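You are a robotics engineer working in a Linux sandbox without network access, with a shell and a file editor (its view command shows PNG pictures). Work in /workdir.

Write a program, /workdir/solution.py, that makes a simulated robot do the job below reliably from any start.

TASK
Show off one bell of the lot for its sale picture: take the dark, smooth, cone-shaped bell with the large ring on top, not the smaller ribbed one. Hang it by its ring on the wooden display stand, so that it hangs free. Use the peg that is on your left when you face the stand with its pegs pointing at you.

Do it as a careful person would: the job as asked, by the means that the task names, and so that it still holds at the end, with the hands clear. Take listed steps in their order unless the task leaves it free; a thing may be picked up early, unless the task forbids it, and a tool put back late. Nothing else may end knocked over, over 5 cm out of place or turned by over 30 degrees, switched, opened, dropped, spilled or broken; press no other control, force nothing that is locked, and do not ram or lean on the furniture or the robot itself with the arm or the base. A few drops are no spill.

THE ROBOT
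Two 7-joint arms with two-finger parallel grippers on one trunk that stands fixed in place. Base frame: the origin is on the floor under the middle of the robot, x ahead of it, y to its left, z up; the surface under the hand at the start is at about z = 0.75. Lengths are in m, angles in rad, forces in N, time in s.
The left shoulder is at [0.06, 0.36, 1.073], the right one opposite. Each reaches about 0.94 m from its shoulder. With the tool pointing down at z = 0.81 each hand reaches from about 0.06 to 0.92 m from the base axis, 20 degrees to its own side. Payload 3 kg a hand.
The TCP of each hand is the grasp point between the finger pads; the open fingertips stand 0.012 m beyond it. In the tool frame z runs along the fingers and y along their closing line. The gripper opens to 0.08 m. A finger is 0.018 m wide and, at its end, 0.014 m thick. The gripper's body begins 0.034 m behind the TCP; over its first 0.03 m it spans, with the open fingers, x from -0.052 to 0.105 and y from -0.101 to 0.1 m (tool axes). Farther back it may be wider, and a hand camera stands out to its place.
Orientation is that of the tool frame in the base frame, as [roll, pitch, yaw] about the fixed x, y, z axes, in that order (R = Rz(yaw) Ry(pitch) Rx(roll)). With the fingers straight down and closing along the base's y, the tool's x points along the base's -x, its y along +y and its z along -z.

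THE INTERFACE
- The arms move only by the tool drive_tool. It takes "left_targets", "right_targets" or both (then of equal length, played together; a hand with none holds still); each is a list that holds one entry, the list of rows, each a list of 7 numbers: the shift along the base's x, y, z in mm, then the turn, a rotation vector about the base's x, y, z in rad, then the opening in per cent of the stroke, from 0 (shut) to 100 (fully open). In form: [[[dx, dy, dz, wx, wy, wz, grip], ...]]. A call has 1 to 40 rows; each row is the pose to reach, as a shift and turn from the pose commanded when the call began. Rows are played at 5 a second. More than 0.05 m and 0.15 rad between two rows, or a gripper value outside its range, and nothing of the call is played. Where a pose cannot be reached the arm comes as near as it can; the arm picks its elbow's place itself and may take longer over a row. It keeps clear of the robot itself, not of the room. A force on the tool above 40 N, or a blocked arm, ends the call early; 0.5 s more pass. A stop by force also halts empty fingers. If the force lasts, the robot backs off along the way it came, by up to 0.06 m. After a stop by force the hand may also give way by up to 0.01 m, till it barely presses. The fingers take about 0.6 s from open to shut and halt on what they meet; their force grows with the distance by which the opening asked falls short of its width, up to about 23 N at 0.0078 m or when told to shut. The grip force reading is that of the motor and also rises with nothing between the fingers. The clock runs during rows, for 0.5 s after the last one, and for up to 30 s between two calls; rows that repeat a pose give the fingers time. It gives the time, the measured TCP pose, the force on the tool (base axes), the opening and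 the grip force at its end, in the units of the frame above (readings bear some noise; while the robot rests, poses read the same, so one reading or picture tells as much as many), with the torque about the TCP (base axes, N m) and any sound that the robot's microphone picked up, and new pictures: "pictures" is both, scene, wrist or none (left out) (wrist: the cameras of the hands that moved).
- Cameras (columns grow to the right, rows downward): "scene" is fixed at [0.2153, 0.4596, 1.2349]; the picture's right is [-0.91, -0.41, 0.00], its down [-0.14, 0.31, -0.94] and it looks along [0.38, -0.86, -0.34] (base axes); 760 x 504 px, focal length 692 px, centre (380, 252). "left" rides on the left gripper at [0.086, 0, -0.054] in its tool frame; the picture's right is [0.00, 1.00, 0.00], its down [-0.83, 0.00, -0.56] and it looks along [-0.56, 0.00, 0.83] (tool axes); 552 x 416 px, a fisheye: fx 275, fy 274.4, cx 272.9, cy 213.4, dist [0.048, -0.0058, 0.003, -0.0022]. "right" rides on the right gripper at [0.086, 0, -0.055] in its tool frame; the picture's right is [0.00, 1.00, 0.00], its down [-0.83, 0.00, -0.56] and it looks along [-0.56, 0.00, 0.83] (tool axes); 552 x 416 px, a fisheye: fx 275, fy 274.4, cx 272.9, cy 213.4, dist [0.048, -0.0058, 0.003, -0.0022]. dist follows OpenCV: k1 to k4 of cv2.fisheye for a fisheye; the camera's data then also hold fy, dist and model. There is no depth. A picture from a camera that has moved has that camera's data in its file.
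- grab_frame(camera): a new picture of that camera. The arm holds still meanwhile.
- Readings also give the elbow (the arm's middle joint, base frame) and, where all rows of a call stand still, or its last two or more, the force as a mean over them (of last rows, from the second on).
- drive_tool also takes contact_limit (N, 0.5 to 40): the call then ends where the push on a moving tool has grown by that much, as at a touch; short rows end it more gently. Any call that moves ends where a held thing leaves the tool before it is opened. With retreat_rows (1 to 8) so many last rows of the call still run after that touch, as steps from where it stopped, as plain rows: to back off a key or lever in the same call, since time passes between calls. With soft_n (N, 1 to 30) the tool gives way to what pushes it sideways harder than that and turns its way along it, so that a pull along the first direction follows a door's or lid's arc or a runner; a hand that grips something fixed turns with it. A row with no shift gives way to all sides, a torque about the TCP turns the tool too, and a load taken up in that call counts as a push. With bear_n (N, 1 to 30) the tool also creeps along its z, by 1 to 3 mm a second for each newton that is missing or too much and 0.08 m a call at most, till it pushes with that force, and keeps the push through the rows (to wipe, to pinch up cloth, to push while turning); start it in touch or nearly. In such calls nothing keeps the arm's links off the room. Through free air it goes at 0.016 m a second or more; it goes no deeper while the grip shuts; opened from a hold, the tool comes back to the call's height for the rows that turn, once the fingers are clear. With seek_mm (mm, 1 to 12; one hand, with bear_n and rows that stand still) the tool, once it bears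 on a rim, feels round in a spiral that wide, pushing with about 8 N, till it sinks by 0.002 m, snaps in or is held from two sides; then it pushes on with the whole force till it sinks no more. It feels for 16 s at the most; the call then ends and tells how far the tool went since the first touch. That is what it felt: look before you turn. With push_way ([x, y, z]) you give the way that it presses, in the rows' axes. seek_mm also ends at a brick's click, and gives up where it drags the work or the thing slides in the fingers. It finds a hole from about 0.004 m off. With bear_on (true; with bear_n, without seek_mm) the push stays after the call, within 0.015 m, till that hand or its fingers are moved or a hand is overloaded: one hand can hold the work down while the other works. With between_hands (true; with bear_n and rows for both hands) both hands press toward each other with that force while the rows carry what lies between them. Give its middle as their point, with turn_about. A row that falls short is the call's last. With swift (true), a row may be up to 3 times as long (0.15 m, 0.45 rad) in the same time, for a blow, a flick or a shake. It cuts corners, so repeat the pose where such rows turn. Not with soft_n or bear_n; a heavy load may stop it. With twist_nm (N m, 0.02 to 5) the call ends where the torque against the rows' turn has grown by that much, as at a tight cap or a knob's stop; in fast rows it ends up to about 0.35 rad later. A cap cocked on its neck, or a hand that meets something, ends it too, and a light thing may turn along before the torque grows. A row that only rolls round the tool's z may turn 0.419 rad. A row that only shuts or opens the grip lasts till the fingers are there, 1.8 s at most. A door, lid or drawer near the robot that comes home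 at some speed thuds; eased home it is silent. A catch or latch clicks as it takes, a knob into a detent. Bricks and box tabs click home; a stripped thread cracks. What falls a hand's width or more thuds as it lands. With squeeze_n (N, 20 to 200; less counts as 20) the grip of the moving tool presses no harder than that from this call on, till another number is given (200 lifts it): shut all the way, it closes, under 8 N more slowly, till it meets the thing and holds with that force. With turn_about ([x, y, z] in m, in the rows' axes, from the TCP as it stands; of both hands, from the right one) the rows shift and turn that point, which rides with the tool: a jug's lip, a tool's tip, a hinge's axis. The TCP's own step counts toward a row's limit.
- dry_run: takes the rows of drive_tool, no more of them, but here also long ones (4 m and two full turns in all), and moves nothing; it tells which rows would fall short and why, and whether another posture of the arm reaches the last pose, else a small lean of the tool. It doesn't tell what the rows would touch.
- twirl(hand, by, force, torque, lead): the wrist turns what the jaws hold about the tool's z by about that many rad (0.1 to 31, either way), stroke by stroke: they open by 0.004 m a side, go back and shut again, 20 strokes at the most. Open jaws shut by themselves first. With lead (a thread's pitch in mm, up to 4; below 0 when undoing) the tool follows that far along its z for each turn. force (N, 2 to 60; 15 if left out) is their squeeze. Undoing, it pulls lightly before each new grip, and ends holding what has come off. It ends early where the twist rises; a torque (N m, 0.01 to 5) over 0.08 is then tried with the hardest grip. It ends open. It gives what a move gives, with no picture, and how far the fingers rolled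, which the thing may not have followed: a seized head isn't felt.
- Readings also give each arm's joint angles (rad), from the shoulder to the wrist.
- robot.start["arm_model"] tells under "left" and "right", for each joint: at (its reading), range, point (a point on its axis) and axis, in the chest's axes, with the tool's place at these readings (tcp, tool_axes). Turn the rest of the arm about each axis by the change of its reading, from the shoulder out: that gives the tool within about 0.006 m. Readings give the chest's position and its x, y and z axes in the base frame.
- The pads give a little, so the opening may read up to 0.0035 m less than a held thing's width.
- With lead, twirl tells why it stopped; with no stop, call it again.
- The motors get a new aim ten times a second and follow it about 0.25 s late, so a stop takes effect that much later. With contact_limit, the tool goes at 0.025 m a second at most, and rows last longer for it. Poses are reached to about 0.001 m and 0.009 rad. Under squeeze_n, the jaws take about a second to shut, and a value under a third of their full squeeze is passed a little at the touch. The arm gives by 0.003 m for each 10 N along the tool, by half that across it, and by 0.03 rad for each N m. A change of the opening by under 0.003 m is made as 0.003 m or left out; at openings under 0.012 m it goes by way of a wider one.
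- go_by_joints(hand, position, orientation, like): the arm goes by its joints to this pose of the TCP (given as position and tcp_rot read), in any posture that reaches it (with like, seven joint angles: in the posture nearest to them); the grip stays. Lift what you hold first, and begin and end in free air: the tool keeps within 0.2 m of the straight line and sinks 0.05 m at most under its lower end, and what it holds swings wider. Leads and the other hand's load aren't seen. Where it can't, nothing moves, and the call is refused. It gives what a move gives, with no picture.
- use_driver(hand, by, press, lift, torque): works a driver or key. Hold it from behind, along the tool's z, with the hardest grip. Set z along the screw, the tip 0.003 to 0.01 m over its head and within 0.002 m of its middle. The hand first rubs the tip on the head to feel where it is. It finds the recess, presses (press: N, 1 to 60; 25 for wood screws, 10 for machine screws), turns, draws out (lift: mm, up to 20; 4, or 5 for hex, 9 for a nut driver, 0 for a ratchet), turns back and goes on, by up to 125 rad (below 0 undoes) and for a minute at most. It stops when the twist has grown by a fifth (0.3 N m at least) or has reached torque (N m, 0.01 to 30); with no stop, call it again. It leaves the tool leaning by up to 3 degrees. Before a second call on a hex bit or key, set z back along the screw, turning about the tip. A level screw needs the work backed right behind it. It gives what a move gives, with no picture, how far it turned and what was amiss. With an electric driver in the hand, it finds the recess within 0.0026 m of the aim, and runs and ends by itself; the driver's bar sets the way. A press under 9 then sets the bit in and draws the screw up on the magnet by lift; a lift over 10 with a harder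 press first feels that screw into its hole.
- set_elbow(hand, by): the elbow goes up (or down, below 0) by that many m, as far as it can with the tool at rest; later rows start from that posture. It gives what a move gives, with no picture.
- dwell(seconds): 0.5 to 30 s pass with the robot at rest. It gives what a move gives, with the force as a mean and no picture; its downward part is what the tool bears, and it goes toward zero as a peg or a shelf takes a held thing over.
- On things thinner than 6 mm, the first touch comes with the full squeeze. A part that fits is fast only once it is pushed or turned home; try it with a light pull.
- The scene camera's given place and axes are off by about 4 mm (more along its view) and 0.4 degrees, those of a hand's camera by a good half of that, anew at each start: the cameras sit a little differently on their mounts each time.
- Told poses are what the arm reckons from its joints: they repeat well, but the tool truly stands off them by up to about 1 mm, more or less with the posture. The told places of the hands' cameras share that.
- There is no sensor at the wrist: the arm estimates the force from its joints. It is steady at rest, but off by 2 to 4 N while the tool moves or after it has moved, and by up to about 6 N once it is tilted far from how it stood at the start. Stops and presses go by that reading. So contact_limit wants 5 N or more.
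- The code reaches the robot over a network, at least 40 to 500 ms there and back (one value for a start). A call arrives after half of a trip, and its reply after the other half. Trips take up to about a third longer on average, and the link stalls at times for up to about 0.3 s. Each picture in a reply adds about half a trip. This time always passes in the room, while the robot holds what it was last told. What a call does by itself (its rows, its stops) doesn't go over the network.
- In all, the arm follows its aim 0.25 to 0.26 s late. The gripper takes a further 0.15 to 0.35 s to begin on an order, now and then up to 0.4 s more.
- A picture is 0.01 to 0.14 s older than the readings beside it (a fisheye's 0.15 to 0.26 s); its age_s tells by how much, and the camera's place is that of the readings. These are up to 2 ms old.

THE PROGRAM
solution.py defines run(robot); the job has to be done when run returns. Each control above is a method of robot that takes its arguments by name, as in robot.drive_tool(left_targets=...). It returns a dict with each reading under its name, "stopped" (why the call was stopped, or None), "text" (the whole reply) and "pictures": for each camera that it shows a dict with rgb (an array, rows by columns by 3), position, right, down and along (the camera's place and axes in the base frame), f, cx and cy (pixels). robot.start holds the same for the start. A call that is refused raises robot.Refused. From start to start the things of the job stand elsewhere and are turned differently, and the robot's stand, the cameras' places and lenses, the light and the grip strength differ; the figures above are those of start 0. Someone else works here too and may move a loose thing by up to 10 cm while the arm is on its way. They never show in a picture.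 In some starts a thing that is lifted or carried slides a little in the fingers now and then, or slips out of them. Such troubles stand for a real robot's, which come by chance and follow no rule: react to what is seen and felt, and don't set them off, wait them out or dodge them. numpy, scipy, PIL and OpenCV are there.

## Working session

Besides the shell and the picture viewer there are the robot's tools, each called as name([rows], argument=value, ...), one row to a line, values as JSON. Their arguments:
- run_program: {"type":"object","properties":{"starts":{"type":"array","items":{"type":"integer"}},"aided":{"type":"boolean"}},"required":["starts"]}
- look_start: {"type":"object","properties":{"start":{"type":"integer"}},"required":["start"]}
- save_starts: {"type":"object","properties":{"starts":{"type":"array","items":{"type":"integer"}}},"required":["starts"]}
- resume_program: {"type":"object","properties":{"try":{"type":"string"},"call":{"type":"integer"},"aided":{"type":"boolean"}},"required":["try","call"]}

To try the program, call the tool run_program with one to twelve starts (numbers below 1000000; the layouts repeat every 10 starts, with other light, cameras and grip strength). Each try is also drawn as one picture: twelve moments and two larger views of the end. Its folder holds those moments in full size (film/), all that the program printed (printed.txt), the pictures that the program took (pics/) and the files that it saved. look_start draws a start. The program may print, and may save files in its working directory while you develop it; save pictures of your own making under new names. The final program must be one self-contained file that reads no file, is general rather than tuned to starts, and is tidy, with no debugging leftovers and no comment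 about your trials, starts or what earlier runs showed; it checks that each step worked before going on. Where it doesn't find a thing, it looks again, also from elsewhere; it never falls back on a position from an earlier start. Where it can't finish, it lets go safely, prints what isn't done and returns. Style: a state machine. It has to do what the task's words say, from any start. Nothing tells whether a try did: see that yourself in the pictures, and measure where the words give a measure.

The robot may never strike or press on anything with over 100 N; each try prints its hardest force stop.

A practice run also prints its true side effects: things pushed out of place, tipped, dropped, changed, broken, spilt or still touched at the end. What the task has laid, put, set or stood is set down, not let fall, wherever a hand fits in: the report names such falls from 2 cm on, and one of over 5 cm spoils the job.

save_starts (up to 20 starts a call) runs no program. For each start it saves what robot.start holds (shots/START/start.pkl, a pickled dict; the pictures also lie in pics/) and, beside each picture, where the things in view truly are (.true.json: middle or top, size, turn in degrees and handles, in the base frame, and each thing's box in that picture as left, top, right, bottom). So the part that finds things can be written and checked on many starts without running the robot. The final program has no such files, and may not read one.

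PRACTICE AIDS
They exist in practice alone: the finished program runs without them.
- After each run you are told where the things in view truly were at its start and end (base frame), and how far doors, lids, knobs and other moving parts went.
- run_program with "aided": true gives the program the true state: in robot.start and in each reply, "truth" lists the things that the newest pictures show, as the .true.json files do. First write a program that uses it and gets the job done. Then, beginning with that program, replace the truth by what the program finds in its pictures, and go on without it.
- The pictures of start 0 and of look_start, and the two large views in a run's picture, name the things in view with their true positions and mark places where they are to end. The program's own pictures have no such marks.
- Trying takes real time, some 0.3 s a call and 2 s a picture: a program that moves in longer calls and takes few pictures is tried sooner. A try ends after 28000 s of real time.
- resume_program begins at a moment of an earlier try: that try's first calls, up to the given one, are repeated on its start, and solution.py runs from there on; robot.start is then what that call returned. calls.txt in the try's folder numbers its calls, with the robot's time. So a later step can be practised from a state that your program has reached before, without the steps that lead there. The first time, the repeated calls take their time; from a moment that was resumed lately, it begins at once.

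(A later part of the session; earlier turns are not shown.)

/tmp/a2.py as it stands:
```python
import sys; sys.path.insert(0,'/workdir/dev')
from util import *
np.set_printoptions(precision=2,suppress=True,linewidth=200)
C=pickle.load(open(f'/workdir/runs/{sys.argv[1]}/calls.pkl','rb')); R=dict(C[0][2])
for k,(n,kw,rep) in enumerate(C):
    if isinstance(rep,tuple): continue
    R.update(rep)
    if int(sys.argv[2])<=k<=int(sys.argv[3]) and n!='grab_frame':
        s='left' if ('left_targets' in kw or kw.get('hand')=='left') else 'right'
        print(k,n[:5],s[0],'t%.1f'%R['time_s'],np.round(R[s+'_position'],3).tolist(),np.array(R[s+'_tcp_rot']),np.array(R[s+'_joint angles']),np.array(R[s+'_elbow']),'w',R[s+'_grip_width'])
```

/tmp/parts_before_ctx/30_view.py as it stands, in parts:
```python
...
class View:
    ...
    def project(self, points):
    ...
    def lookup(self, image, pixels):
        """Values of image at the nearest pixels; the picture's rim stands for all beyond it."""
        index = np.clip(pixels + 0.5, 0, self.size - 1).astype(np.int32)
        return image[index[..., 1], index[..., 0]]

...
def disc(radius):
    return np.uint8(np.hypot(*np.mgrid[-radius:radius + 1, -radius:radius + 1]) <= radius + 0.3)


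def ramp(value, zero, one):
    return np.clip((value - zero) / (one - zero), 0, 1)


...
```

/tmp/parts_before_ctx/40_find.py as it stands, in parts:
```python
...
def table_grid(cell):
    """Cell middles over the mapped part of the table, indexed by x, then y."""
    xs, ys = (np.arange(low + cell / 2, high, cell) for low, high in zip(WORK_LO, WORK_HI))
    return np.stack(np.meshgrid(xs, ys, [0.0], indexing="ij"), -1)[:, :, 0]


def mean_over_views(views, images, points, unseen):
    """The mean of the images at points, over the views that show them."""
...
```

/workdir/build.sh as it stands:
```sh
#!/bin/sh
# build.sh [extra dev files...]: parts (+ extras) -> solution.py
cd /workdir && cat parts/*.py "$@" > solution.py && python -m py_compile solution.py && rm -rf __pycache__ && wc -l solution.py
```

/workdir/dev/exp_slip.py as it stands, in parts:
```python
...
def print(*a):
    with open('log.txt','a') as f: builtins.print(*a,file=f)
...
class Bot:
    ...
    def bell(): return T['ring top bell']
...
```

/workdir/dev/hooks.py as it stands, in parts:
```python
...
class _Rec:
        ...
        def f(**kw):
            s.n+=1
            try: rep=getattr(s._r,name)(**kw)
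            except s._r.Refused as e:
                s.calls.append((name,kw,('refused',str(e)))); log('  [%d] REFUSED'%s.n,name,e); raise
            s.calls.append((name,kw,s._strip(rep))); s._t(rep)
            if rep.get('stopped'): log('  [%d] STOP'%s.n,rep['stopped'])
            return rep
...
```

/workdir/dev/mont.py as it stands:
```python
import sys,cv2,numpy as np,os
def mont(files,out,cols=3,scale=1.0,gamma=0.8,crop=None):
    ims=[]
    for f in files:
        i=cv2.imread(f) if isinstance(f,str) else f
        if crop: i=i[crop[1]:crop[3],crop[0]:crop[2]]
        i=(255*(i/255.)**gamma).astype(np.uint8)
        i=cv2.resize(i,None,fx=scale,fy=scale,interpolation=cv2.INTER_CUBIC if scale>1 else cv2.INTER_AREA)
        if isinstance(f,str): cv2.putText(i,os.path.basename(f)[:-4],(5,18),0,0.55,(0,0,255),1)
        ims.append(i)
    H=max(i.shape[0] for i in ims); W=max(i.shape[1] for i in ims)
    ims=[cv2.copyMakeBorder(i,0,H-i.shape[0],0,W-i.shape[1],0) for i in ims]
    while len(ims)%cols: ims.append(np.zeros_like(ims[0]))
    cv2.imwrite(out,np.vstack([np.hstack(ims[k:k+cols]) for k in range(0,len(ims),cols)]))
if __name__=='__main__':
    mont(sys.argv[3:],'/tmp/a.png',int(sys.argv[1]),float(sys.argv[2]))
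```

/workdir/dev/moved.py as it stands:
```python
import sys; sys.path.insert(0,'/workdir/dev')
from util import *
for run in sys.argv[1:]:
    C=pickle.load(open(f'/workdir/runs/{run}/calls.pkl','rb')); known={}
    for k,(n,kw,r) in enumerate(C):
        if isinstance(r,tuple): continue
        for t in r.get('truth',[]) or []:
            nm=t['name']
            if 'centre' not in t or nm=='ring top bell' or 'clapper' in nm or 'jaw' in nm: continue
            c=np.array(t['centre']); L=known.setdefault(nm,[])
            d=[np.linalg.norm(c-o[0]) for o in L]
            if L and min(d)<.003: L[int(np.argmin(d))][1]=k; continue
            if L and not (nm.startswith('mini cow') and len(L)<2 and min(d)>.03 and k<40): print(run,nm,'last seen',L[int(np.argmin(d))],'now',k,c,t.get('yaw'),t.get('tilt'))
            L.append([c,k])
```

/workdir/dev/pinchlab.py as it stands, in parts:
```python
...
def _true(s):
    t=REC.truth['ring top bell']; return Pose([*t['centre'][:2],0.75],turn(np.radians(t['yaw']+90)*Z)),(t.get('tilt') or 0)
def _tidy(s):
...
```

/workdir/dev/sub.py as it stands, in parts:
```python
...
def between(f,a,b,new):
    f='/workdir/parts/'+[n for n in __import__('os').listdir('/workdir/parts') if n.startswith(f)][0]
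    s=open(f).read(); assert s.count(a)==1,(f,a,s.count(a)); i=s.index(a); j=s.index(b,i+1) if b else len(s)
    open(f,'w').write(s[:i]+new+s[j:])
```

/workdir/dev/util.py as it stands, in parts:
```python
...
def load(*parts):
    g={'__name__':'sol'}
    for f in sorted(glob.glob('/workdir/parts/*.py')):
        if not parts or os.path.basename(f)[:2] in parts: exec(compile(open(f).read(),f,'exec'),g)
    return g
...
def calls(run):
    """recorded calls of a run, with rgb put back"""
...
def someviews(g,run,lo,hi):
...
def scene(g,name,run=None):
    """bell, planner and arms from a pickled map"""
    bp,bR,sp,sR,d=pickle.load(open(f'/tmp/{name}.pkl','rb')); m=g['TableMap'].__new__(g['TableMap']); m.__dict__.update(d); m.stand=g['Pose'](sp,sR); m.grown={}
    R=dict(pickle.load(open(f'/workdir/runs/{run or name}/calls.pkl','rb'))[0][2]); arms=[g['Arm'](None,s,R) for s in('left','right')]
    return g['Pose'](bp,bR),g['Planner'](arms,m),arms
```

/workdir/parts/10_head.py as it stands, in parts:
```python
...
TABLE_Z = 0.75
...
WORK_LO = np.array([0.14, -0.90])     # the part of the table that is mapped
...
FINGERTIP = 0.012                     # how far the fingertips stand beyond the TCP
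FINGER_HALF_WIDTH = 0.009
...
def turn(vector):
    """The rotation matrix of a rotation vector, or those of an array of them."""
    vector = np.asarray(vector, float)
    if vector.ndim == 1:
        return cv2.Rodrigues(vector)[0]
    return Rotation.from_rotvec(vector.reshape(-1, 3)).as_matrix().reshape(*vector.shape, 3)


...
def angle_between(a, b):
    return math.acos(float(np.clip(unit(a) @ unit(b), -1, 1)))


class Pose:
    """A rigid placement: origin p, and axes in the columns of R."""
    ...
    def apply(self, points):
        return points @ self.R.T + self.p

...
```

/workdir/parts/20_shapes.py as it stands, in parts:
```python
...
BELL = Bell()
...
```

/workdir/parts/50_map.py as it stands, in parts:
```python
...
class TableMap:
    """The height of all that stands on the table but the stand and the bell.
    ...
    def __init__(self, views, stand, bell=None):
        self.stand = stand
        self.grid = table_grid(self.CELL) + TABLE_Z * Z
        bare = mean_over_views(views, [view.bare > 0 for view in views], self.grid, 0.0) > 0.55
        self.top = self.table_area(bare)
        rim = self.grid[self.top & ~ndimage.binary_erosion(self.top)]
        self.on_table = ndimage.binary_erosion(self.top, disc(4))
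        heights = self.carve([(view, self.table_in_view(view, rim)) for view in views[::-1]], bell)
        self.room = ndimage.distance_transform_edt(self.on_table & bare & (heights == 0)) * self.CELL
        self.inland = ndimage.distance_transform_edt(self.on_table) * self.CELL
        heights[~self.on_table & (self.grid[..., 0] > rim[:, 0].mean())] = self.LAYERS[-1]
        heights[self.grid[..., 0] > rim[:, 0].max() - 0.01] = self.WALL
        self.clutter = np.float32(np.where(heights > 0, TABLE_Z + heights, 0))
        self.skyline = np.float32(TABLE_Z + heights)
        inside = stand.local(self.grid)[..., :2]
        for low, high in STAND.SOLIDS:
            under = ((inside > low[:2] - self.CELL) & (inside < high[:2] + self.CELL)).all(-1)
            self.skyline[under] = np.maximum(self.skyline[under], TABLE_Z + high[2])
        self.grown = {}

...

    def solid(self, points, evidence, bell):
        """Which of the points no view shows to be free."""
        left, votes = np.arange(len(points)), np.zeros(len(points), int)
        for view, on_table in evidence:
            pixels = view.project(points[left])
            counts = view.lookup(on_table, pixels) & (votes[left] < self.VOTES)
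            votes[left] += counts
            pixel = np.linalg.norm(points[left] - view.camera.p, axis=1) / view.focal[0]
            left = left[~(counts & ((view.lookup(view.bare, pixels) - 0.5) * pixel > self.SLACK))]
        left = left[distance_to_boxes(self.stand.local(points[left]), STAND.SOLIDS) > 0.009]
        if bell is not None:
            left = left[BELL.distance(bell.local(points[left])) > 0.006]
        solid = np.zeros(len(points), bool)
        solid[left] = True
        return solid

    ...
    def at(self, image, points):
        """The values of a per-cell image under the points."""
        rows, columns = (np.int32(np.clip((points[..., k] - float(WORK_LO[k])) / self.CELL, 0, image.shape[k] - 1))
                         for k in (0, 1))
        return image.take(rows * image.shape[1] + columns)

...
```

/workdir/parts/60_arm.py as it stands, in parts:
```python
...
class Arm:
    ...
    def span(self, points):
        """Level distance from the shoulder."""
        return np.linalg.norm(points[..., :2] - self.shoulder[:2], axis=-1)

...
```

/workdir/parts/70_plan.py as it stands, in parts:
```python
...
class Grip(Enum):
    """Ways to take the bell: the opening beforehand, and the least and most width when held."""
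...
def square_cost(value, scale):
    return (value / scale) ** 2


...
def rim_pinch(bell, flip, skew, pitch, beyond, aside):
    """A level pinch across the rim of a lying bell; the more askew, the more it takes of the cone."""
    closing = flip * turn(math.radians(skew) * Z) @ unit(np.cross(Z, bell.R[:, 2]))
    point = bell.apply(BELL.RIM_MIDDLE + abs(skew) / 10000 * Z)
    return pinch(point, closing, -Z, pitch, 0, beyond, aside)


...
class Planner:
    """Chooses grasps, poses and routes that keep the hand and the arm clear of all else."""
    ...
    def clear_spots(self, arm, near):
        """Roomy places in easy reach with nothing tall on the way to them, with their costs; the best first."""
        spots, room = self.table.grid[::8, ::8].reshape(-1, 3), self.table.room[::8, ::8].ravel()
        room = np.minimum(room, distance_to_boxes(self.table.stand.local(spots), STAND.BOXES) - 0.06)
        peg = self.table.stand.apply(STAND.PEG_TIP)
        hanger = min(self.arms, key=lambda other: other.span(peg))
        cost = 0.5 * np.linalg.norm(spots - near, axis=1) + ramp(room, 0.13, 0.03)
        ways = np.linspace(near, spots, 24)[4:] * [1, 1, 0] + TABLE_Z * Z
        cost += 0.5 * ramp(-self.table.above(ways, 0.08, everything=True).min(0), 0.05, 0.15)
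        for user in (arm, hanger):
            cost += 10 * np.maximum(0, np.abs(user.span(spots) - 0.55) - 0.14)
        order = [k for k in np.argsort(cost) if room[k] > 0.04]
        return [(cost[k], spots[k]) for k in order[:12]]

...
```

```bash
cd /workdir; cat runs/028_start5[89]/lab.txt | sort -k2,2n -k6,6n | cut -c1-130; python dev/moved.py 028_start58 028_start59 | head -20
```

```text
depth 0 roll  3 twist 22 level-twist 22 lean 47 : held w2.4 | moved 1 tilt 0
depth 0 roll  0 twist 39 level-twist 39 lean 51 : held w2.3 | moved 19 tilt 0
depth 0 roll 23 twist 41 level-twist 35 lean 41 : held w3.0 | moved 2 tilt 0
depth 0 roll 14 twist 43 level-twist 41 lean 41 : dropped the bell slipped out of the fingers | moved 22 tilt 107
depth 0 roll 15 twist 43 level-twist 40 lean 41 : held w2.2 | moved 31 tilt 0
depth 0 roll 23 twist 44 level-twist 38 lean 50 : nohold the fingers did not get a good | moved 38 tilt 0
depth 0 roll 39 twist 48 level-twist 31 lean 41 : nohold the fingers did not get a good | moved 2 tilt 0
depth 0 roll 39 twist 52 level-twist 37 lean 40 : nohold the fingers did not get a good | moved 2 tilt 0
depth 0 roll  3 twist 63 level-twist 62 lean 42 : held w2.1 | moved 36 tilt 0
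depth 0 roll 35 twist 64 level-twist 58 lean 40 : nohold the fingers did not get a good | moved 14 tilt 0
depth 0 roll 38 twist 67 level-twist 61 lean 43 : nohold the fingers did not get a good | moved 24 tilt 0
depth 0 roll  7 twist 71 level-twist 71 lean 46 : held w2.4 | moved 1 tilt 0
depth 0 roll  6 twist 79 level-twist 79 lean 45 : nohold the fingers did not get a good | moved 3 tilt 2
depth 0 roll 20 twist 79 level-twist 79 lean 39 : nohold the fingers did not get a good | moved 2 tilt 0
depth 0 roll 14 twist 81 level-twist 80 lean 42 : nohold the fingers did not get a good | moved 1 tilt 0
depth 0 roll  6 twist 84 level-twist 84 lean 47 : nohold the fingers did not get a good | moved 4 tilt 0
depth 0 roll 19 twist 84 level-twist 84 lean 51 : nohold the fingers did not get a good | moved 40 tilt 0
depth 0 roll 26 twist 84 level-twist 83 lean 43 : nohold the fingers did not get a good | moved 1 tilt 0
depth 0 roll 20 twist 87 level-twist 86 lean 42 : nohold the fingers did not get a good | moved 12 tilt 0
depth 1 roll  6 twist  9 level-twist  7 lean 38 : held w2.6 | moved 7 tilt 0
depth 1 roll  3 twist 14 level-twist 14 lean 48 : held w2.6 | moved 3 tilt 4
depth 1 roll 14 twist 23 level-twist 18 lean 46 : held w2.6 | moved 2 tilt 3
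depth 1 roll 38 twist 38 level-twist  6 lean 38 : nohold the fingers did not get a good | moved 4 tilt 0
depth 1 roll 35 twist 40 level-twist 21 lean 41 : held w2.6 | moved 1 tilt 0
depth 1 roll 33 twist 42 level-twist 27 lean 39 : nohold the fingers did not get a good | moved 35 tilt 0
depth 1 roll  2 twist 43 level-twist 43 lean 39 : held w2.2 | moved 4 tilt 0
depth 1 roll 26 twist 44 level-twist 36 lean 42 : nohold the fingers did not get a good | moved 20 tilt 0
depth 1 roll  5 twist 58 level-twist 58 lean 45 : held w2.2 | moved 3 tilt 0
depth 1 roll  1 twist 83 level-twist 83 lean 39 : nohold the fingers did not get a good | moved 3 tilt 0
depth 1 roll 39 twist 86 level-twist 84 lean 41 : held w13.8 | moved 34 tilt 0
depth 1 roll 19 twist 89 level-twist 89 lean 45 : held w13.2 | moved 33 tilt 0
depth 2 roll 17 twist 21 level-twist 13 lean 42 : held w2.2 | moved 30 tilt 0
depth 2 roll 21 twist 24 level-twist 12 lean 51 : held w2.6 | moved 4 tilt 0
depth 2 roll 24 twist 24 level-twist  2 lean 44 : held w2.6 | moved 1 tilt 0
depth 2 roll 40 twist 40 level-twist  7 lean 41 : nohold the fingers did not get a good | moved 30 tilt 0
depth 2 roll  7 twist 44 level-twist 44 lean 39 : dropped the bell slipped out of the fingers | moved 36 tilt 0
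depth 2 roll 37 twist 46 level-twist 30 lean 40 : nohold the fingers did not get a good | moved 19 tilt 0
depth 2 roll 25 twist 48 level-twist 42 lean 44 : held w2.6 | moved 2 tilt 0
depth 2 roll 36 twist 48 level-twist 35 lean 43 : ? the arm fell short of its aim | moved 6 tilt 0
depth 2 roll 13 twist 59 level-twist 58 lean 44 : held w2.2 | moved 24 tilt 0
depth 2 roll  3 twist 71 level-twist 71 lean 48 : dropped the bell slipped out of the fingers | moved 25 tilt 0
depth 2 roll  6 twist 78 level-twist 78 lean 52 : held w13.4 | moved 41 tilt 3
depth 2 roll 21 twist 89 level-twist 89 lean 47 : held w13.1 | moved 26 tilt 0
depth 3 roll  7 twist 16 level-twist 15 lean 50 : held w2.6 | moved 3 tilt 3
depth 3 roll 26 twist 41 level-twist 33 lean 45 : held w2.6 | moved 11 tilt 0
depth 3 roll 37 twist 44 level-twist 26 lean 39 : nohold the fingers did not get a good | moved 36 tilt 0
depth 3 roll  0 twist 46 level-twist 46 lean 51 : held w2.4 | moved 7 tilt 0
depth 3 roll 40 twist 51 level-twist 34 lean 40 : held w2.6 | moved 3 tilt 0
depth 3 roll 23 twist 79 level-twist 78 lean 47 : dropped the bell slipped out of the fingers | moved 61 tilt 0
depth 4 roll  0 twist 15 level-twist 15 lean 47 : held w3.5 | moved 8 tilt 0
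depth 4 roll 21 twist 25 level-twist 13 lean 40 : held w2.6 | moved 3 tilt 0
depth 4 roll 38 twist 38 level-twist  7 lean 41 : held w2.7 | moved 1 tilt 0
depth 4 roll 37 twist 39 level-twist 14 lean 38 : held w2.6 | moved 35 tilt 0
depth 4 roll 20 twist 46 level-twist 42 lean 49 : held w2.6 | moved 2 tilt 0
depth 4 roll 23 twist 49 level-twist 45 lean 42 : nohold the fingers did not get a good | moved 14 tilt 0
depth 4 roll 21 twist 51 level-twist 47 lean 46 : held w2.6 | moved 39 tilt 0
depth 4 roll  4 twist 65 level-twist 65 lean 45 : held w3.5 | moved 1 tilt 0
depth 4 roll  6 twist 71 level-twist 70 lean 48 : held w2.6 | moved 4 tilt 0
depth 4 roll  2 twist 79 level-twist 79 lean 48 : held w13.8 | moved 39 tilt 0
depth 4 roll  6 twist 84 level-twist 84 lean 47 : held w13.8 | moved 5 tilt 2
depth 5 roll 27 twist 27 level-twist  6 lean 44 : held w3.4 | moved 1 tilt 0
depth 5 roll 25 twist 30 level-twist 17 lean 39 : held w3.5 | moved 5 tilt 0
depth 5 roll 22 twist 31 level-twist 21 lean 42 : held w2.6 | moved 5 tilt 0
depth 5 roll 38 twist 63 level-twist 55 lean 40 : ? the arm fell short of its aim | moved 30 tilt 0
depth 5 roll  1 twist 68 level-twist 68 lean 44 : held w2.6 | moved 16 tilt 0
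depth 5 roll 18 twist 69 level-twist 68 lean 47 : held w3.5 | moved 8 tilt 0
depth 5 roll 14 twist 83 level-twist 83 lean 46 : held w13.5 | moved 13 tilt 0
depth 5 roll 38 twist 83 level-twist 81 lean 39 : held w13.8 | moved 27 tilt 0
028_start58 tennis ball last seen [array([0.73 , 0.583, 0.918]), 3] now 10 [0.73  0.583 0.786] -90.0 0
028_start59 tennis ball last seen [array([0.73 , 0.533, 0.918]), 5] now 10 [0.73  0.533 0.786] -90.0 0
028_start59 tennis ball last seen [array([0.73 , 0.533, 0.786]), 10] now 11 [0.728 0.537 0.852] -90.0 0
028_start59 large poly bag last seen [array([0.563, 0.444, 0.752]), 58] now 59 [0.562 0.447 0.752] None None
028_start59 large poly bag last seen [array([0.562, 0.447, 0.752]), 75] now 76 [0.563 0.452 0.752] None None
028_start59 large poly bag last seen [array([0.563, 0.452, 0.752]), 96] now 97 [0.563 0.456 0.752] None None
028_start59 tennis ball last seen [array([0.73 , 0.533, 0.918]), 51] now 157 [0.731 0.537 0.918] -89.0 4
028_start59 large poly bag last seen [array([0.563, 0.456, 0.752]), 185] now 186 [0.592 0.469 0.752] None None
028_start59 large poly bag last seen [array([0.592, 0.469, 0.752]), 269] now 270 [0.589 0.457 0.752] None None
028_start59 large poly bag last seen [array([0.592, 0.469, 0.752]), 269] now 341 [0.599 0.461 0.754] None None
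028_start59 large poly bag last seen [array([0.599, 0.461, 0.754]), 361] now 362 [0.606 0.467 0.755] None None
```

```bash
cd /workdir; python - <<'E'
import sys; sys.path.insert(0,'/workdir/dev'); from sub import *
between('70','''    The depths are those of the ring's middle within the pads.''','def rim_pinch(','''    The depths are those of the ring's middle within the pads. More depth is
    needed where the ring is met edge-on, or where one finger is lower than the other.
    """
    ring, outward = bell.apply(BELL.RING_MIDDLE), turn(bearing * Z) @ X
    for R in frames:
        edge_on, roll = 1 - (R[:, 1] @ bell.R[:, 0]) ** 2, R[2, 1]
        cost = square_cost(roll, 0.5) + square_cost(angle_between(R[:, 2], -Z), 1.0) + 0.6 * edge_on
        enough = 0.0045 + 0.002 * edge_on ** 2 + 0.01 * roll ** 2
        for depth in depths:
            corner = [math.copysign(FINGER_HALF_WIDTH - depth, R[:, 0] @ outward), 0, FINGERTIP - depth]
            yield cost + square_cost(max(0, enough - depth), 0.003), Grip.RING_FACES, Pose(ring - R @ corner, R)


''')
E
./build.sh; grep -nE '^\[(4[0-9]|5[0-9]|6[0-9]|7[0-9])\]' runs/028_start59/log.txt | cut -c1-170 | head -20; python /tmp/a2.py 028_start59 44 78 | cut -c1-75; python - <<'E'
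import pickle
C=pickle.load(open('/workdir/runs/028_start59/calls.pkl','rb')); last={}
for k,(n,kw,r) in enumerate(C):
    if isinstance(r,tuple): continue
    for t in r.get('truth',[]) or []:
        if t['name'] in('large poly bag','tennis ball can','ball can lid'):
            key=(tuple(t['centre']),t.get('tilt'))
            if last.get(t['name'])!=key: print(k,t['name'],t['centre'],t.get('size'),t.get('yaw'),t.get('tilt'))
            last[t['name']]=key
E
```

```text
1899 solution.py
12:[42] set_down ==> SEARCH t=76 left w=0.0365 TRUE [0.496, 0.446, 0.775] y106 t2 (0.2s)
13:[61] setback the fingers did not get a good hold of the bell (0.0s)
14:[61] take ==> SEARCH t=107 left w=0.0259 TRUE [0.497, 0.449, 0.775] y133 t2 (0.3s)
15:[77] check_hold good=True ring [7.6 1.2 5.7] rim [-19.2   3.9  31.9] axis [ 0.71 -0.07 -0.7 ] hole [-0.68  0.18 -0.71] w 0.0138 (0.1s)
16:[77] take ==> SET_DOWN t=132 left w=0.0138 TRUE [0.497, 0.449, 0.775] y133 t2 (0.4s)
17:[78] route held: 1 rows, bell low mm 16 (0.0s)
44 drive l t79.6 [0.496, 0.446, 0.95] [ 3.14  0.   -1.74] [-0.48 -0.12  0.2
46 drive l t83.7 [0.496, 0.446, 0.95] [ 3.14 -0.    2.9 ] [-0.35 -0.12  0.1
47 drive l t85.9 [0.496, 0.446, 0.95] [-3.14 -0.    2.13] [-0.29 -0.12  0.0
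49 drive l t92.3 [0.505, 0.434, 0.871] [ 3.09 -0.69  0.64] [-0.13  0.1  -0.
50 drive l t93.5 [0.486, 0.434, 0.861] [-3.   -0.77  0.37] [-0.11  0.07 -0.
51 drive l t94.5 [0.485, 0.433, 0.862] [-3.01 -0.77  0.38] [-0.11  0.07 -0.
53 drive l t97.2 [0.484, 0.437, 0.822] [-3.01 -0.78  0.38] [-0.11  0.2  -0.
55 drive l t98.9 [0.483, 0.438, 0.804] [-3.   -0.77  0.37] [-0.17  0.26  0.
57 drive l t100.4 [0.483, 0.439, 0.792] [-3.   -0.76  0.38] [-0.17  0.3   0
59 drive l t102.8 [0.482, 0.439, 0.792] [-3.   -0.76  0.38] [-0.17  0.3   0
60 drive l t105.1 [0.482, 0.439, 0.792] [-3.   -0.76  0.38] [-0.17  0.3   0
61 drive l t106.9 [0.486, 0.434, 0.862] [-3.01 -0.78  0.38] [-0.16  0.07 -0
62 drive l t107.9 [0.486, 0.434, 0.891] [-3.01 -0.78  0.38] [-0.17 -0.02 -0
63 drive l t111.9 [0.563, 0.441, 0.896] [ 2.78 -0.05  2.  ] [-0.28  0.13  0
64 drive l t115.3 [0.491, 0.448, 0.901] [-3.14  0.   -2.94] [-0.3  -0.01  0
66 drive l t119.4 [0.493, 0.443, 0.878] [ 2.72 -0.24  1.81] [-0.32  0.05  0
67 drive l t122.4 [0.494, 0.437, 0.86] [-3.   -0.81  0.54] [-0.21  0.09  0.
68 drive l t123.4 [0.493, 0.438, 0.862] [-3.   -0.81  0.54] [-0.21  0.09  0
70 drive l t126.1 [0.492, 0.442, 0.821] [-2.99 -0.81  0.53] [-0.21  0.22  0
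72 drive l t127.8 [0.49, 0.444, 0.804] [-3.   -0.81  0.55] [-0.25  0.28  0.
74 drive l t129.4 [0.489, 0.444, 0.791] [-3.   -0.81  0.55] [-0.25  0.31  0
76 drive l t131.8 [0.489, 0.444, 0.791] [-3.   -0.81  0.55] [-0.25  0.31  0
78 drive l t133.9 [0.489, 0.444, 0.799] [-3.   -0.81  0.54] [-0.24  0.29  0
0 ball can lid [0.729, 0.535, 0.957] [0.082, 0.082, 0.009] -55.0 0
2 large poly bag [0.563, 0.444, 0.752] None None None
10 tennis ball can [0.729, 0.535, 0.854] [0.075, 0.075, 0.208] -55.0 0
59 large poly bag [0.562, 0.447, 0.752] None None None
60 large poly bag [0.563, 0.449, 0.752] None None None
76 large poly bag [0.563, 0.452, 0.752] None None None
97 large poly bag [0.563, 0.456, 0.752] None None None
99 large poly bag [0.562, 0.456, 0.752] None None None
186 large poly bag [0.592, 0.469, 0.752] None None None
229 large poly bag [0.592, 0.468, 0.752] None None None
244 large poly bag [0.592, 0.467, 0.752] None None None
270 large poly bag [0.589, 0.457, 0.752] None None None
291 large poly bag [0.59, 0.457, 0.752] None None None
293 large poly bag [0.589, 0.457, 0.752] None None None
313 large poly bag [0.591, 0.459, 0.752] None None None
339 large poly bag [0.591, 0.457, 0.752] None None None
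341 large poly bag [0.599, 0.461, 0.754] None None None
362 large poly bag [0.606, 0.467, 0.755] None None None
```

```bash
cd /workdir; cat > /tmp/d1.py <<'E'
import sys; sys.path.insert(0,'/workdir/dev')
from util import *
g=load(); globals().update({k:v for k,v in g.items() if not k.startswith('__')})
ims=[]
for run,hi in (('028_start59',30),('026_start53',30),('026_start51',26),('025_start38',24)):
    arms,V,T,stand=someviews(g,run,1,hi); grid=table_grid(0.004)+TABLE_Z*Z
    m=mean_over_views(V,[v.grey for v in V],grid,1.0)
    im=(np.clip((m-0.7)/0.4,0,1)*255).astype(np.uint8)[::-1,::-1][40:,20:330]; ims.append(cv2.resize(im,None,fx=2,fy=2))
cv2.imwrite('/tmp/a.png',np.vstack([np.hstack(ims[:2]),np.hstack(ims[2:])]))
E
python /tmp/d1.py
```

```text
(no output)
```

View /tmp/a.png

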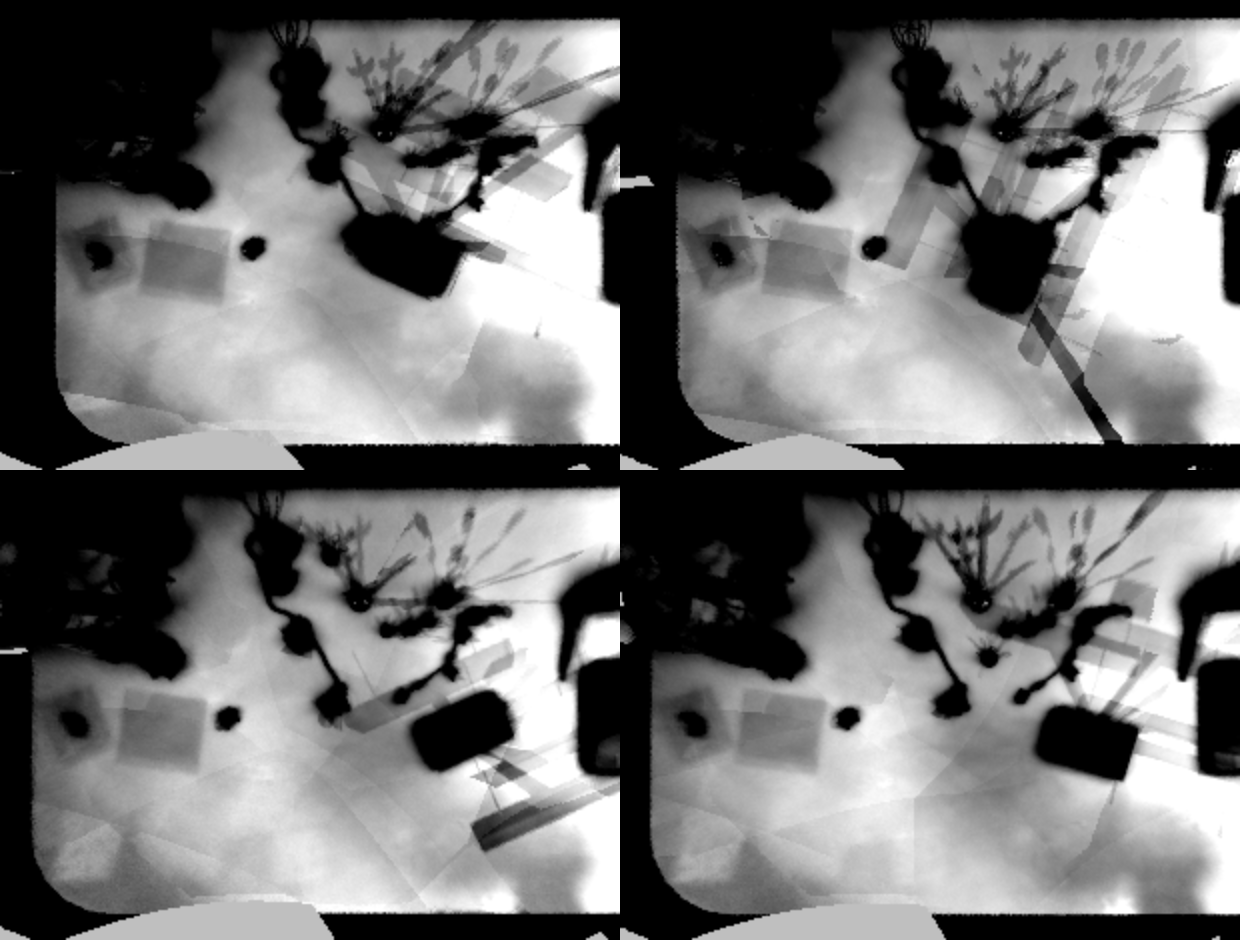

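```bash
cd /workdir; python - <<'E'
import sys; sys.path.insert(0,'/workdir/dev'); from sub import *
sub('50','''        self.room = ndimage.distance_transform_edt(self.on_table & bare & (heights == 0)) * self.CELL
''','''        empty = self.on_table & bare & (heights == 0) & ~self.faint_outlines(views)
        self.room = ndimage.distance_transform_edt(empty) * self.CELL
''')
sub('50','''    def solid(self, points''','''    def faint_outlines(self, views):
        """Cells at which the views agree on a step in brightness, as at the rim of a clear bag."""
        total, count = 0, 1
        for view in views:
            pixels = view.project(self.grid)
            shown = view.lookup(view.usable, pixels)
            shade = cv2.GaussianBlur(view.lookup(view.grey, pixels), (0, 0), 1.0)
            total, count = total + shown * np.clip(np.gradient(shade), -0.015, 0.015), count + shown
        return np.linalg.norm(total / count, axis=0) > 0.007

    def solid(self, points''')
E
cat > /tmp/d2.py <<'E'
import sys,time; sys.path.insert(0,'/workdir/dev')
from util import *
g=load(); globals().update({k:v for k,v in g.items() if not k.startswith('__')})
ims=[]
for run,hi in (('028_start59',30),('026_start53',60),('026_start51',26),('025_start38',24),('026_start44',62),('026_start57',26)):
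    arms,V,T,stand=someviews(g,run,1,hi); t=time.time(); m=TableMap(V[-26:],stand); t1=time.time(); f=m.faint_outlines(V[-26:]); print(run,len(V),'%.1f %.2f'%(t1-t,time.time()-t1))
    im=np.repeat((np.clip(m.room/0.13,0,1)*200+55).astype(np.uint8)[...,None],3,2); im[f]=(0,0,200); P=Planner(list(arms.values()),m)
    for c,s in P.clear_spots(arms['left'],np.array([*T['ring top bell']['centre'][:2],.8])): im[tuple(slice(int(k)-1,int(k)+2) for k in (s[:2]-WORK_LO)/.004)]=(0,200,0)
    ims.append(cv2.resize(im[::-1,::-1][30:,20:330],None,fx=1.4,fy=1.4))
cv2.imwrite('/tmp/a.png',np.vstack([np.hstack(ims[:3]),np.hstack(ims[3:])]))
E
python /tmp/d2.py
```

```text
028_start59 11 1.9 0.10
026_start53 22 2.8 0.19
026_start51 10 1.6 0.09
025_start38 9 1.4 0.08
026_start44 23 2.4 0.20
026_start57 10 1.4 0.09
```

View /tmp/a.png

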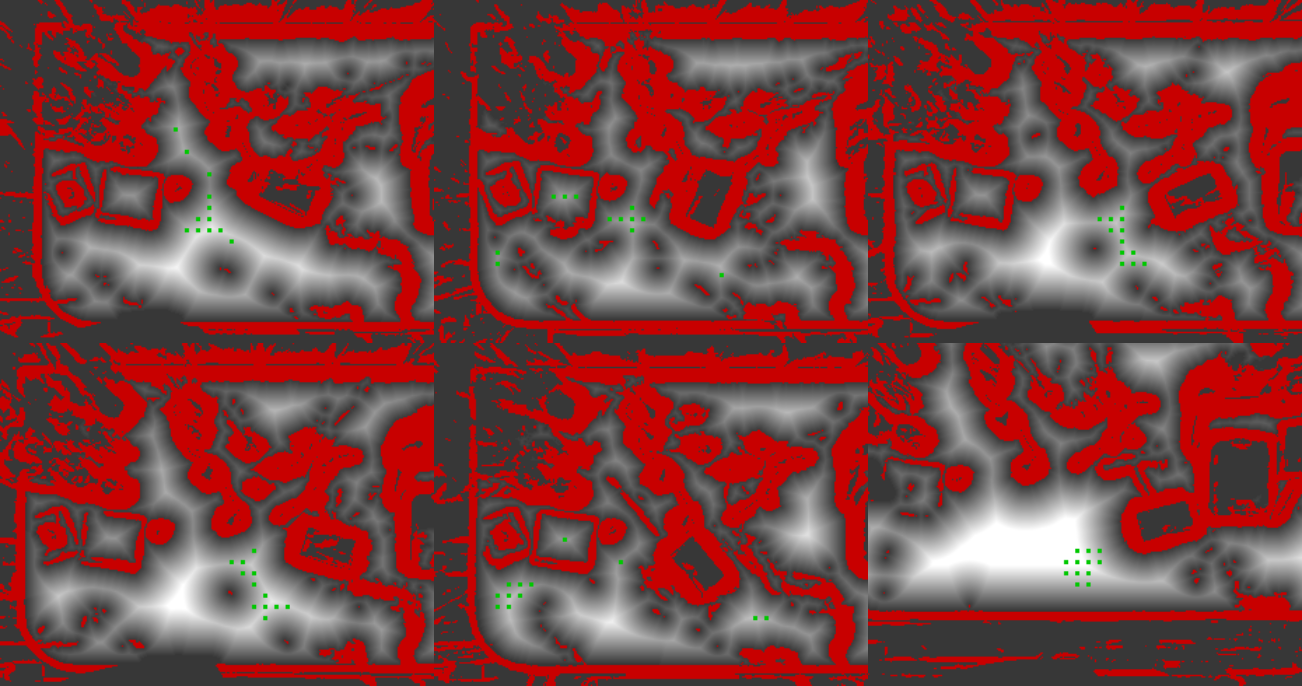

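```bash
cd /workdir; python - <<'E'
import sys; sys.path.insert(0,'/workdir/dev'); from sub import *
sub('50','''        empty = self.on_table & bare & (heights == 0) & ~self.faint_outlines(views)
        self.room = ndimage.distance_transform_edt(empty) * self.CELL
        self.inland = ndimage.distance_transform_edt(self.on_table) * self.CELL
''','''        self.room = ndimage.distance_transform_edt(self.on_table & bare & (heights == 0)) * self.CELL
        self.inland = ndimage.distance_transform_edt(self.on_table) * self.CELL
        self.covered = self.faint_patches(views)
''')
between('50','    def faint_outlines(','    def solid(self, points','''    def faint_patches(self, views):
        """Cells on or near flat things such as clear bags, round which the views agree on a step in brightness."""
        total, count = 0, 1
        for view in views:
            pixels = view.project(self.grid)
            shown = view.lookup(view.usable, pixels)
            shade = cv2.GaussianBlur(view.lookup(view.grey, pixels), (0, 0), 1.0)
            total, count = total + shown * np.clip(np.gradient(shade), -0.015, 0.015), count + shown
        outlines = np.uint8((np.linalg.norm(total / count, axis=0) > 0.007) & (self.inland > 0.02))
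        enclosed = np.uint8(ndimage.binary_fill_holes(cv2.dilate(outlines, disc(2))))
        return cv2.dilate(cv2.erode(enclosed, disc(12)), disc(16))

''')
sub('70','cost = 0.5 * np.linalg.norm(spots - near, axis=1) + ramp(room, 0.13, 0.03)\n','cost = 0.5 * np.linalg.norm(spots - near, axis=1) + ramp(room, 0.13, 0.03)\n        cost += self.table.at(self.table.covered, spots)\n')
sub('50','''        self.covered = self.faint_patches(views)
''','''        self.covered = self.faint_patches(views)
''')
E
sed -i 's/f=m.faint_outlines(V\[-26:\])/f=m.covered>0/; s/im\[f\]=(0,0,200)/im[f,:2]\/\/=2/' /tmp/d2.py; python /tmp/d2.py >/dev/null; sed -i "s/m.__dict__.update(d); m.stand/m.__dict__.update(d); m.covered=d.get('covered',0*d['room']); m.stand/" dev/util.py
```

```text
(no output)
```

View /tmp/a.png

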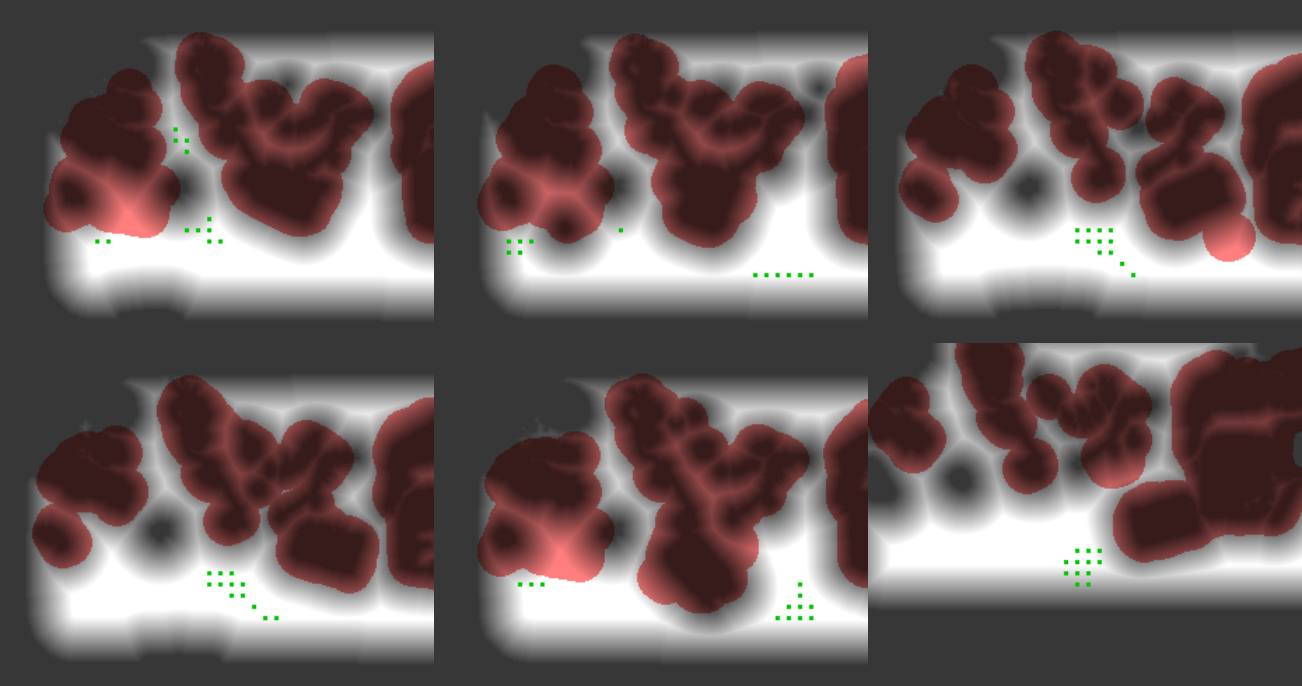

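```bash
cd /workdir; python - <<'E'
import sys; sys.path.insert(0,'/workdir/dev'); from sub import *
sub('50','cv2.dilate(outlines, disc(2))','cv2.dilate(outlines, disc(4))')
sub('50','cv2.erode(enclosed, disc(12)), disc(16))','cv2.erode(enclosed, disc(16)), disc(17))')
E
cat > /tmp/d3.py <<'E'
import sys,time; sys.path.insert(0,'/workdir/dev')
from util import *
g=load(); globals().update({k:v for k,v in g.items() if not k.startswith('__')})
for run,hi in (('028_start59',30),('026_start53',60),('026_start51',26),('025_start38',24),('026_start44',62),('026_start46',26),('025_start41',66),('025_start22',24),('025_start30',26),('025_start35',26),('026_start54',30)):
    arms,V,T,stand=someviews(g,run,1,hi); m=TableMap(V[-26:],stand); P=Planner(list(arms.values()),m); b=np.array([*T['ring top bell']['centre'][:2],.8])
    bag=np.array(T['large poly bag']['centre']) if 'large poly bag' in T else np.zeros(3); arm=min(arms.values(),key=lambda a:a.span(b)); S=P.clear_spots(arm,b)
    print(run,'bag covered',m.at(m.covered,bag),'free %.2f'%(((m.room>.06)&(m.covered==0)).sum()/(m.room>.06).sum()),' '.join('%.2f(%.2f %.2f)'%(c,*s[:2]) for c,s in S[:3]),'nearest to bag %.2f'%min(np.linalg.norm(s-bag) for c,s in S))
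E
python /tmp/d3.py; (OMP_NUM_THREADS=1 N=6 python dev/mc4.py 1 3 > /tmp/o1.txt 2>&1 & OMP_NUM_THREADS=1 N=6 python dev/mc4.py 4 7 > /tmp/o2.txt 2>&1; wait); cat /tmp/o1.txt /tmp/o2.txt | awk '{print $1,$3,$4,"tw"$10,"d"$12}' | paste - - - -
```

```text
028_start59 bag covered 1 free 0.93 0.38(0.46 0.25) 0.47(0.43 0.51) 0.47(0.46 0.22) nearest to bag 0.15
026_start53 bag covered 1 free 0.93 0.27(0.43 0.57) 0.30(0.33 -0.13) 0.31(0.33 -0.16) nearest to bag 0.17
026_start51 bag covered 1 free 0.93 0.50(0.46 0.19) 0.51(0.43 0.16) 0.52(0.46 0.16) nearest to bag 0.29
025_start38 bag covered 1 free 0.93 0.14(0.43 0.16) 0.15(0.46 0.19) 0.18(0.43 0.19) nearest to bag 0.29
026_start44 bag covered 1 free 0.87 0.45(0.43 0.54) 0.57(0.43 0.57) 0.57(0.40 -0.23) nearest to bag 0.15
026_start46 bag covered 1 free 0.87 0.23(0.46 0.19) 0.29(0.43 0.19) 0.40(0.43 0.22) nearest to bag 0.23
025_start41 bag covered 1 free 0.91 0.55(0.43 0.16) 0.56(0.40 0.13) 0.58(0.43 0.19) nearest to bag 0.29
025_start22 bag covered 1 free 0.87 0.83(0.46 -0.19) 0.84(0.49 -0.23) 0.88(0.43 -0.19) nearest to bag 0.54
025_start30 bag covered 1 free 0.83 0.13(0.49 -0.03) 0.14(0.49 -0.00) 0.14(0.49 0.03) nearest to bag 0.29
025_start35 bag covered 1 free 0.92 0.17(0.53 -0.26) 0.19(0.49 -0.26) 0.20(0.46 -0.26) nearest to bag 0.62
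026_start54 bag covered 1 free 0.83 0.56(0.72 0.29) 0.64(0.33 -0.16) 0.64(0.33 -0.19) nearest to bag 0.14
1.1 0.898 c5.8 tw81 d4.0	1.2 0.902 c6.4 tw56 d5.0	1.3 0.911 c10.5 tw88 d1.0	1.4 0.903 c8.0 tw84 d7.0
1.5 0.910 c7.5 tw78 d2.0	1.6 0.889 c4.6 tw79 d7.0	3.1 0.891 c4.8 tw38 d7.0	3.2 0.889 c4.4 tw32 d7.0
3.3 0.888 c6.2 tw84 d4.0	3.4 0.889 c4.3 tw40 d7.0	3.5 0.886 c4.4 tw57 d6.0	3.6 0.901 c4.6 tw87 d6.0
4.1 0.904 c8.0 tw70 d4.0	4.2 0.917 None tw d	4.3 0.886 c5.6 tw76 d7.0	4.4 0.918 None tw d
4.5 0.900 c6.7 tw87 d5.0	4.6 0.908 None tw d	7.1 0.917 None tw d	7.2 0.901 c4.0 tw23 d5.0
7.3 0.907 c4.9 tw30 d3.0	7.4 0.905 c5.1 tw84 d6.0	7.5 0.886 c4.1 tw19 d7.0	7.6 0.894 c4.4 tw25 d6.0
```

```bash
cd /workdir && ls && cat build.sh && wc -l parts/*.py && ./build.sh && python -c "import ast;ast.parse(open('solution.py').read())" && awk 'length>120' solution.py | wc -l && wc solution.py
```

```text
build.sh
dev
parts
pics
runs
shots
solution.py
start0
tools_truth.py
#!/bin/sh
# build.sh [extra dev files...]: parts (+ extras) -> solution.py
cd /workdir && cat parts/*.py "$@" > solution.py && python -m py_compile solution.py && rm -rf __pycache__ && wc -l solution.py
   99 parts/10_head.py
  145 parts/20_shapes.py
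  172 parts/30_view.py
  168 parts/40_find.py
  108 parts/50_map.py
  249 parts/60_arm.py
  484 parts/70_plan.py
  488 parts/80_job.py
 1913 total
1913 solution.py
0
 1913 11085 94641 solution.py
```

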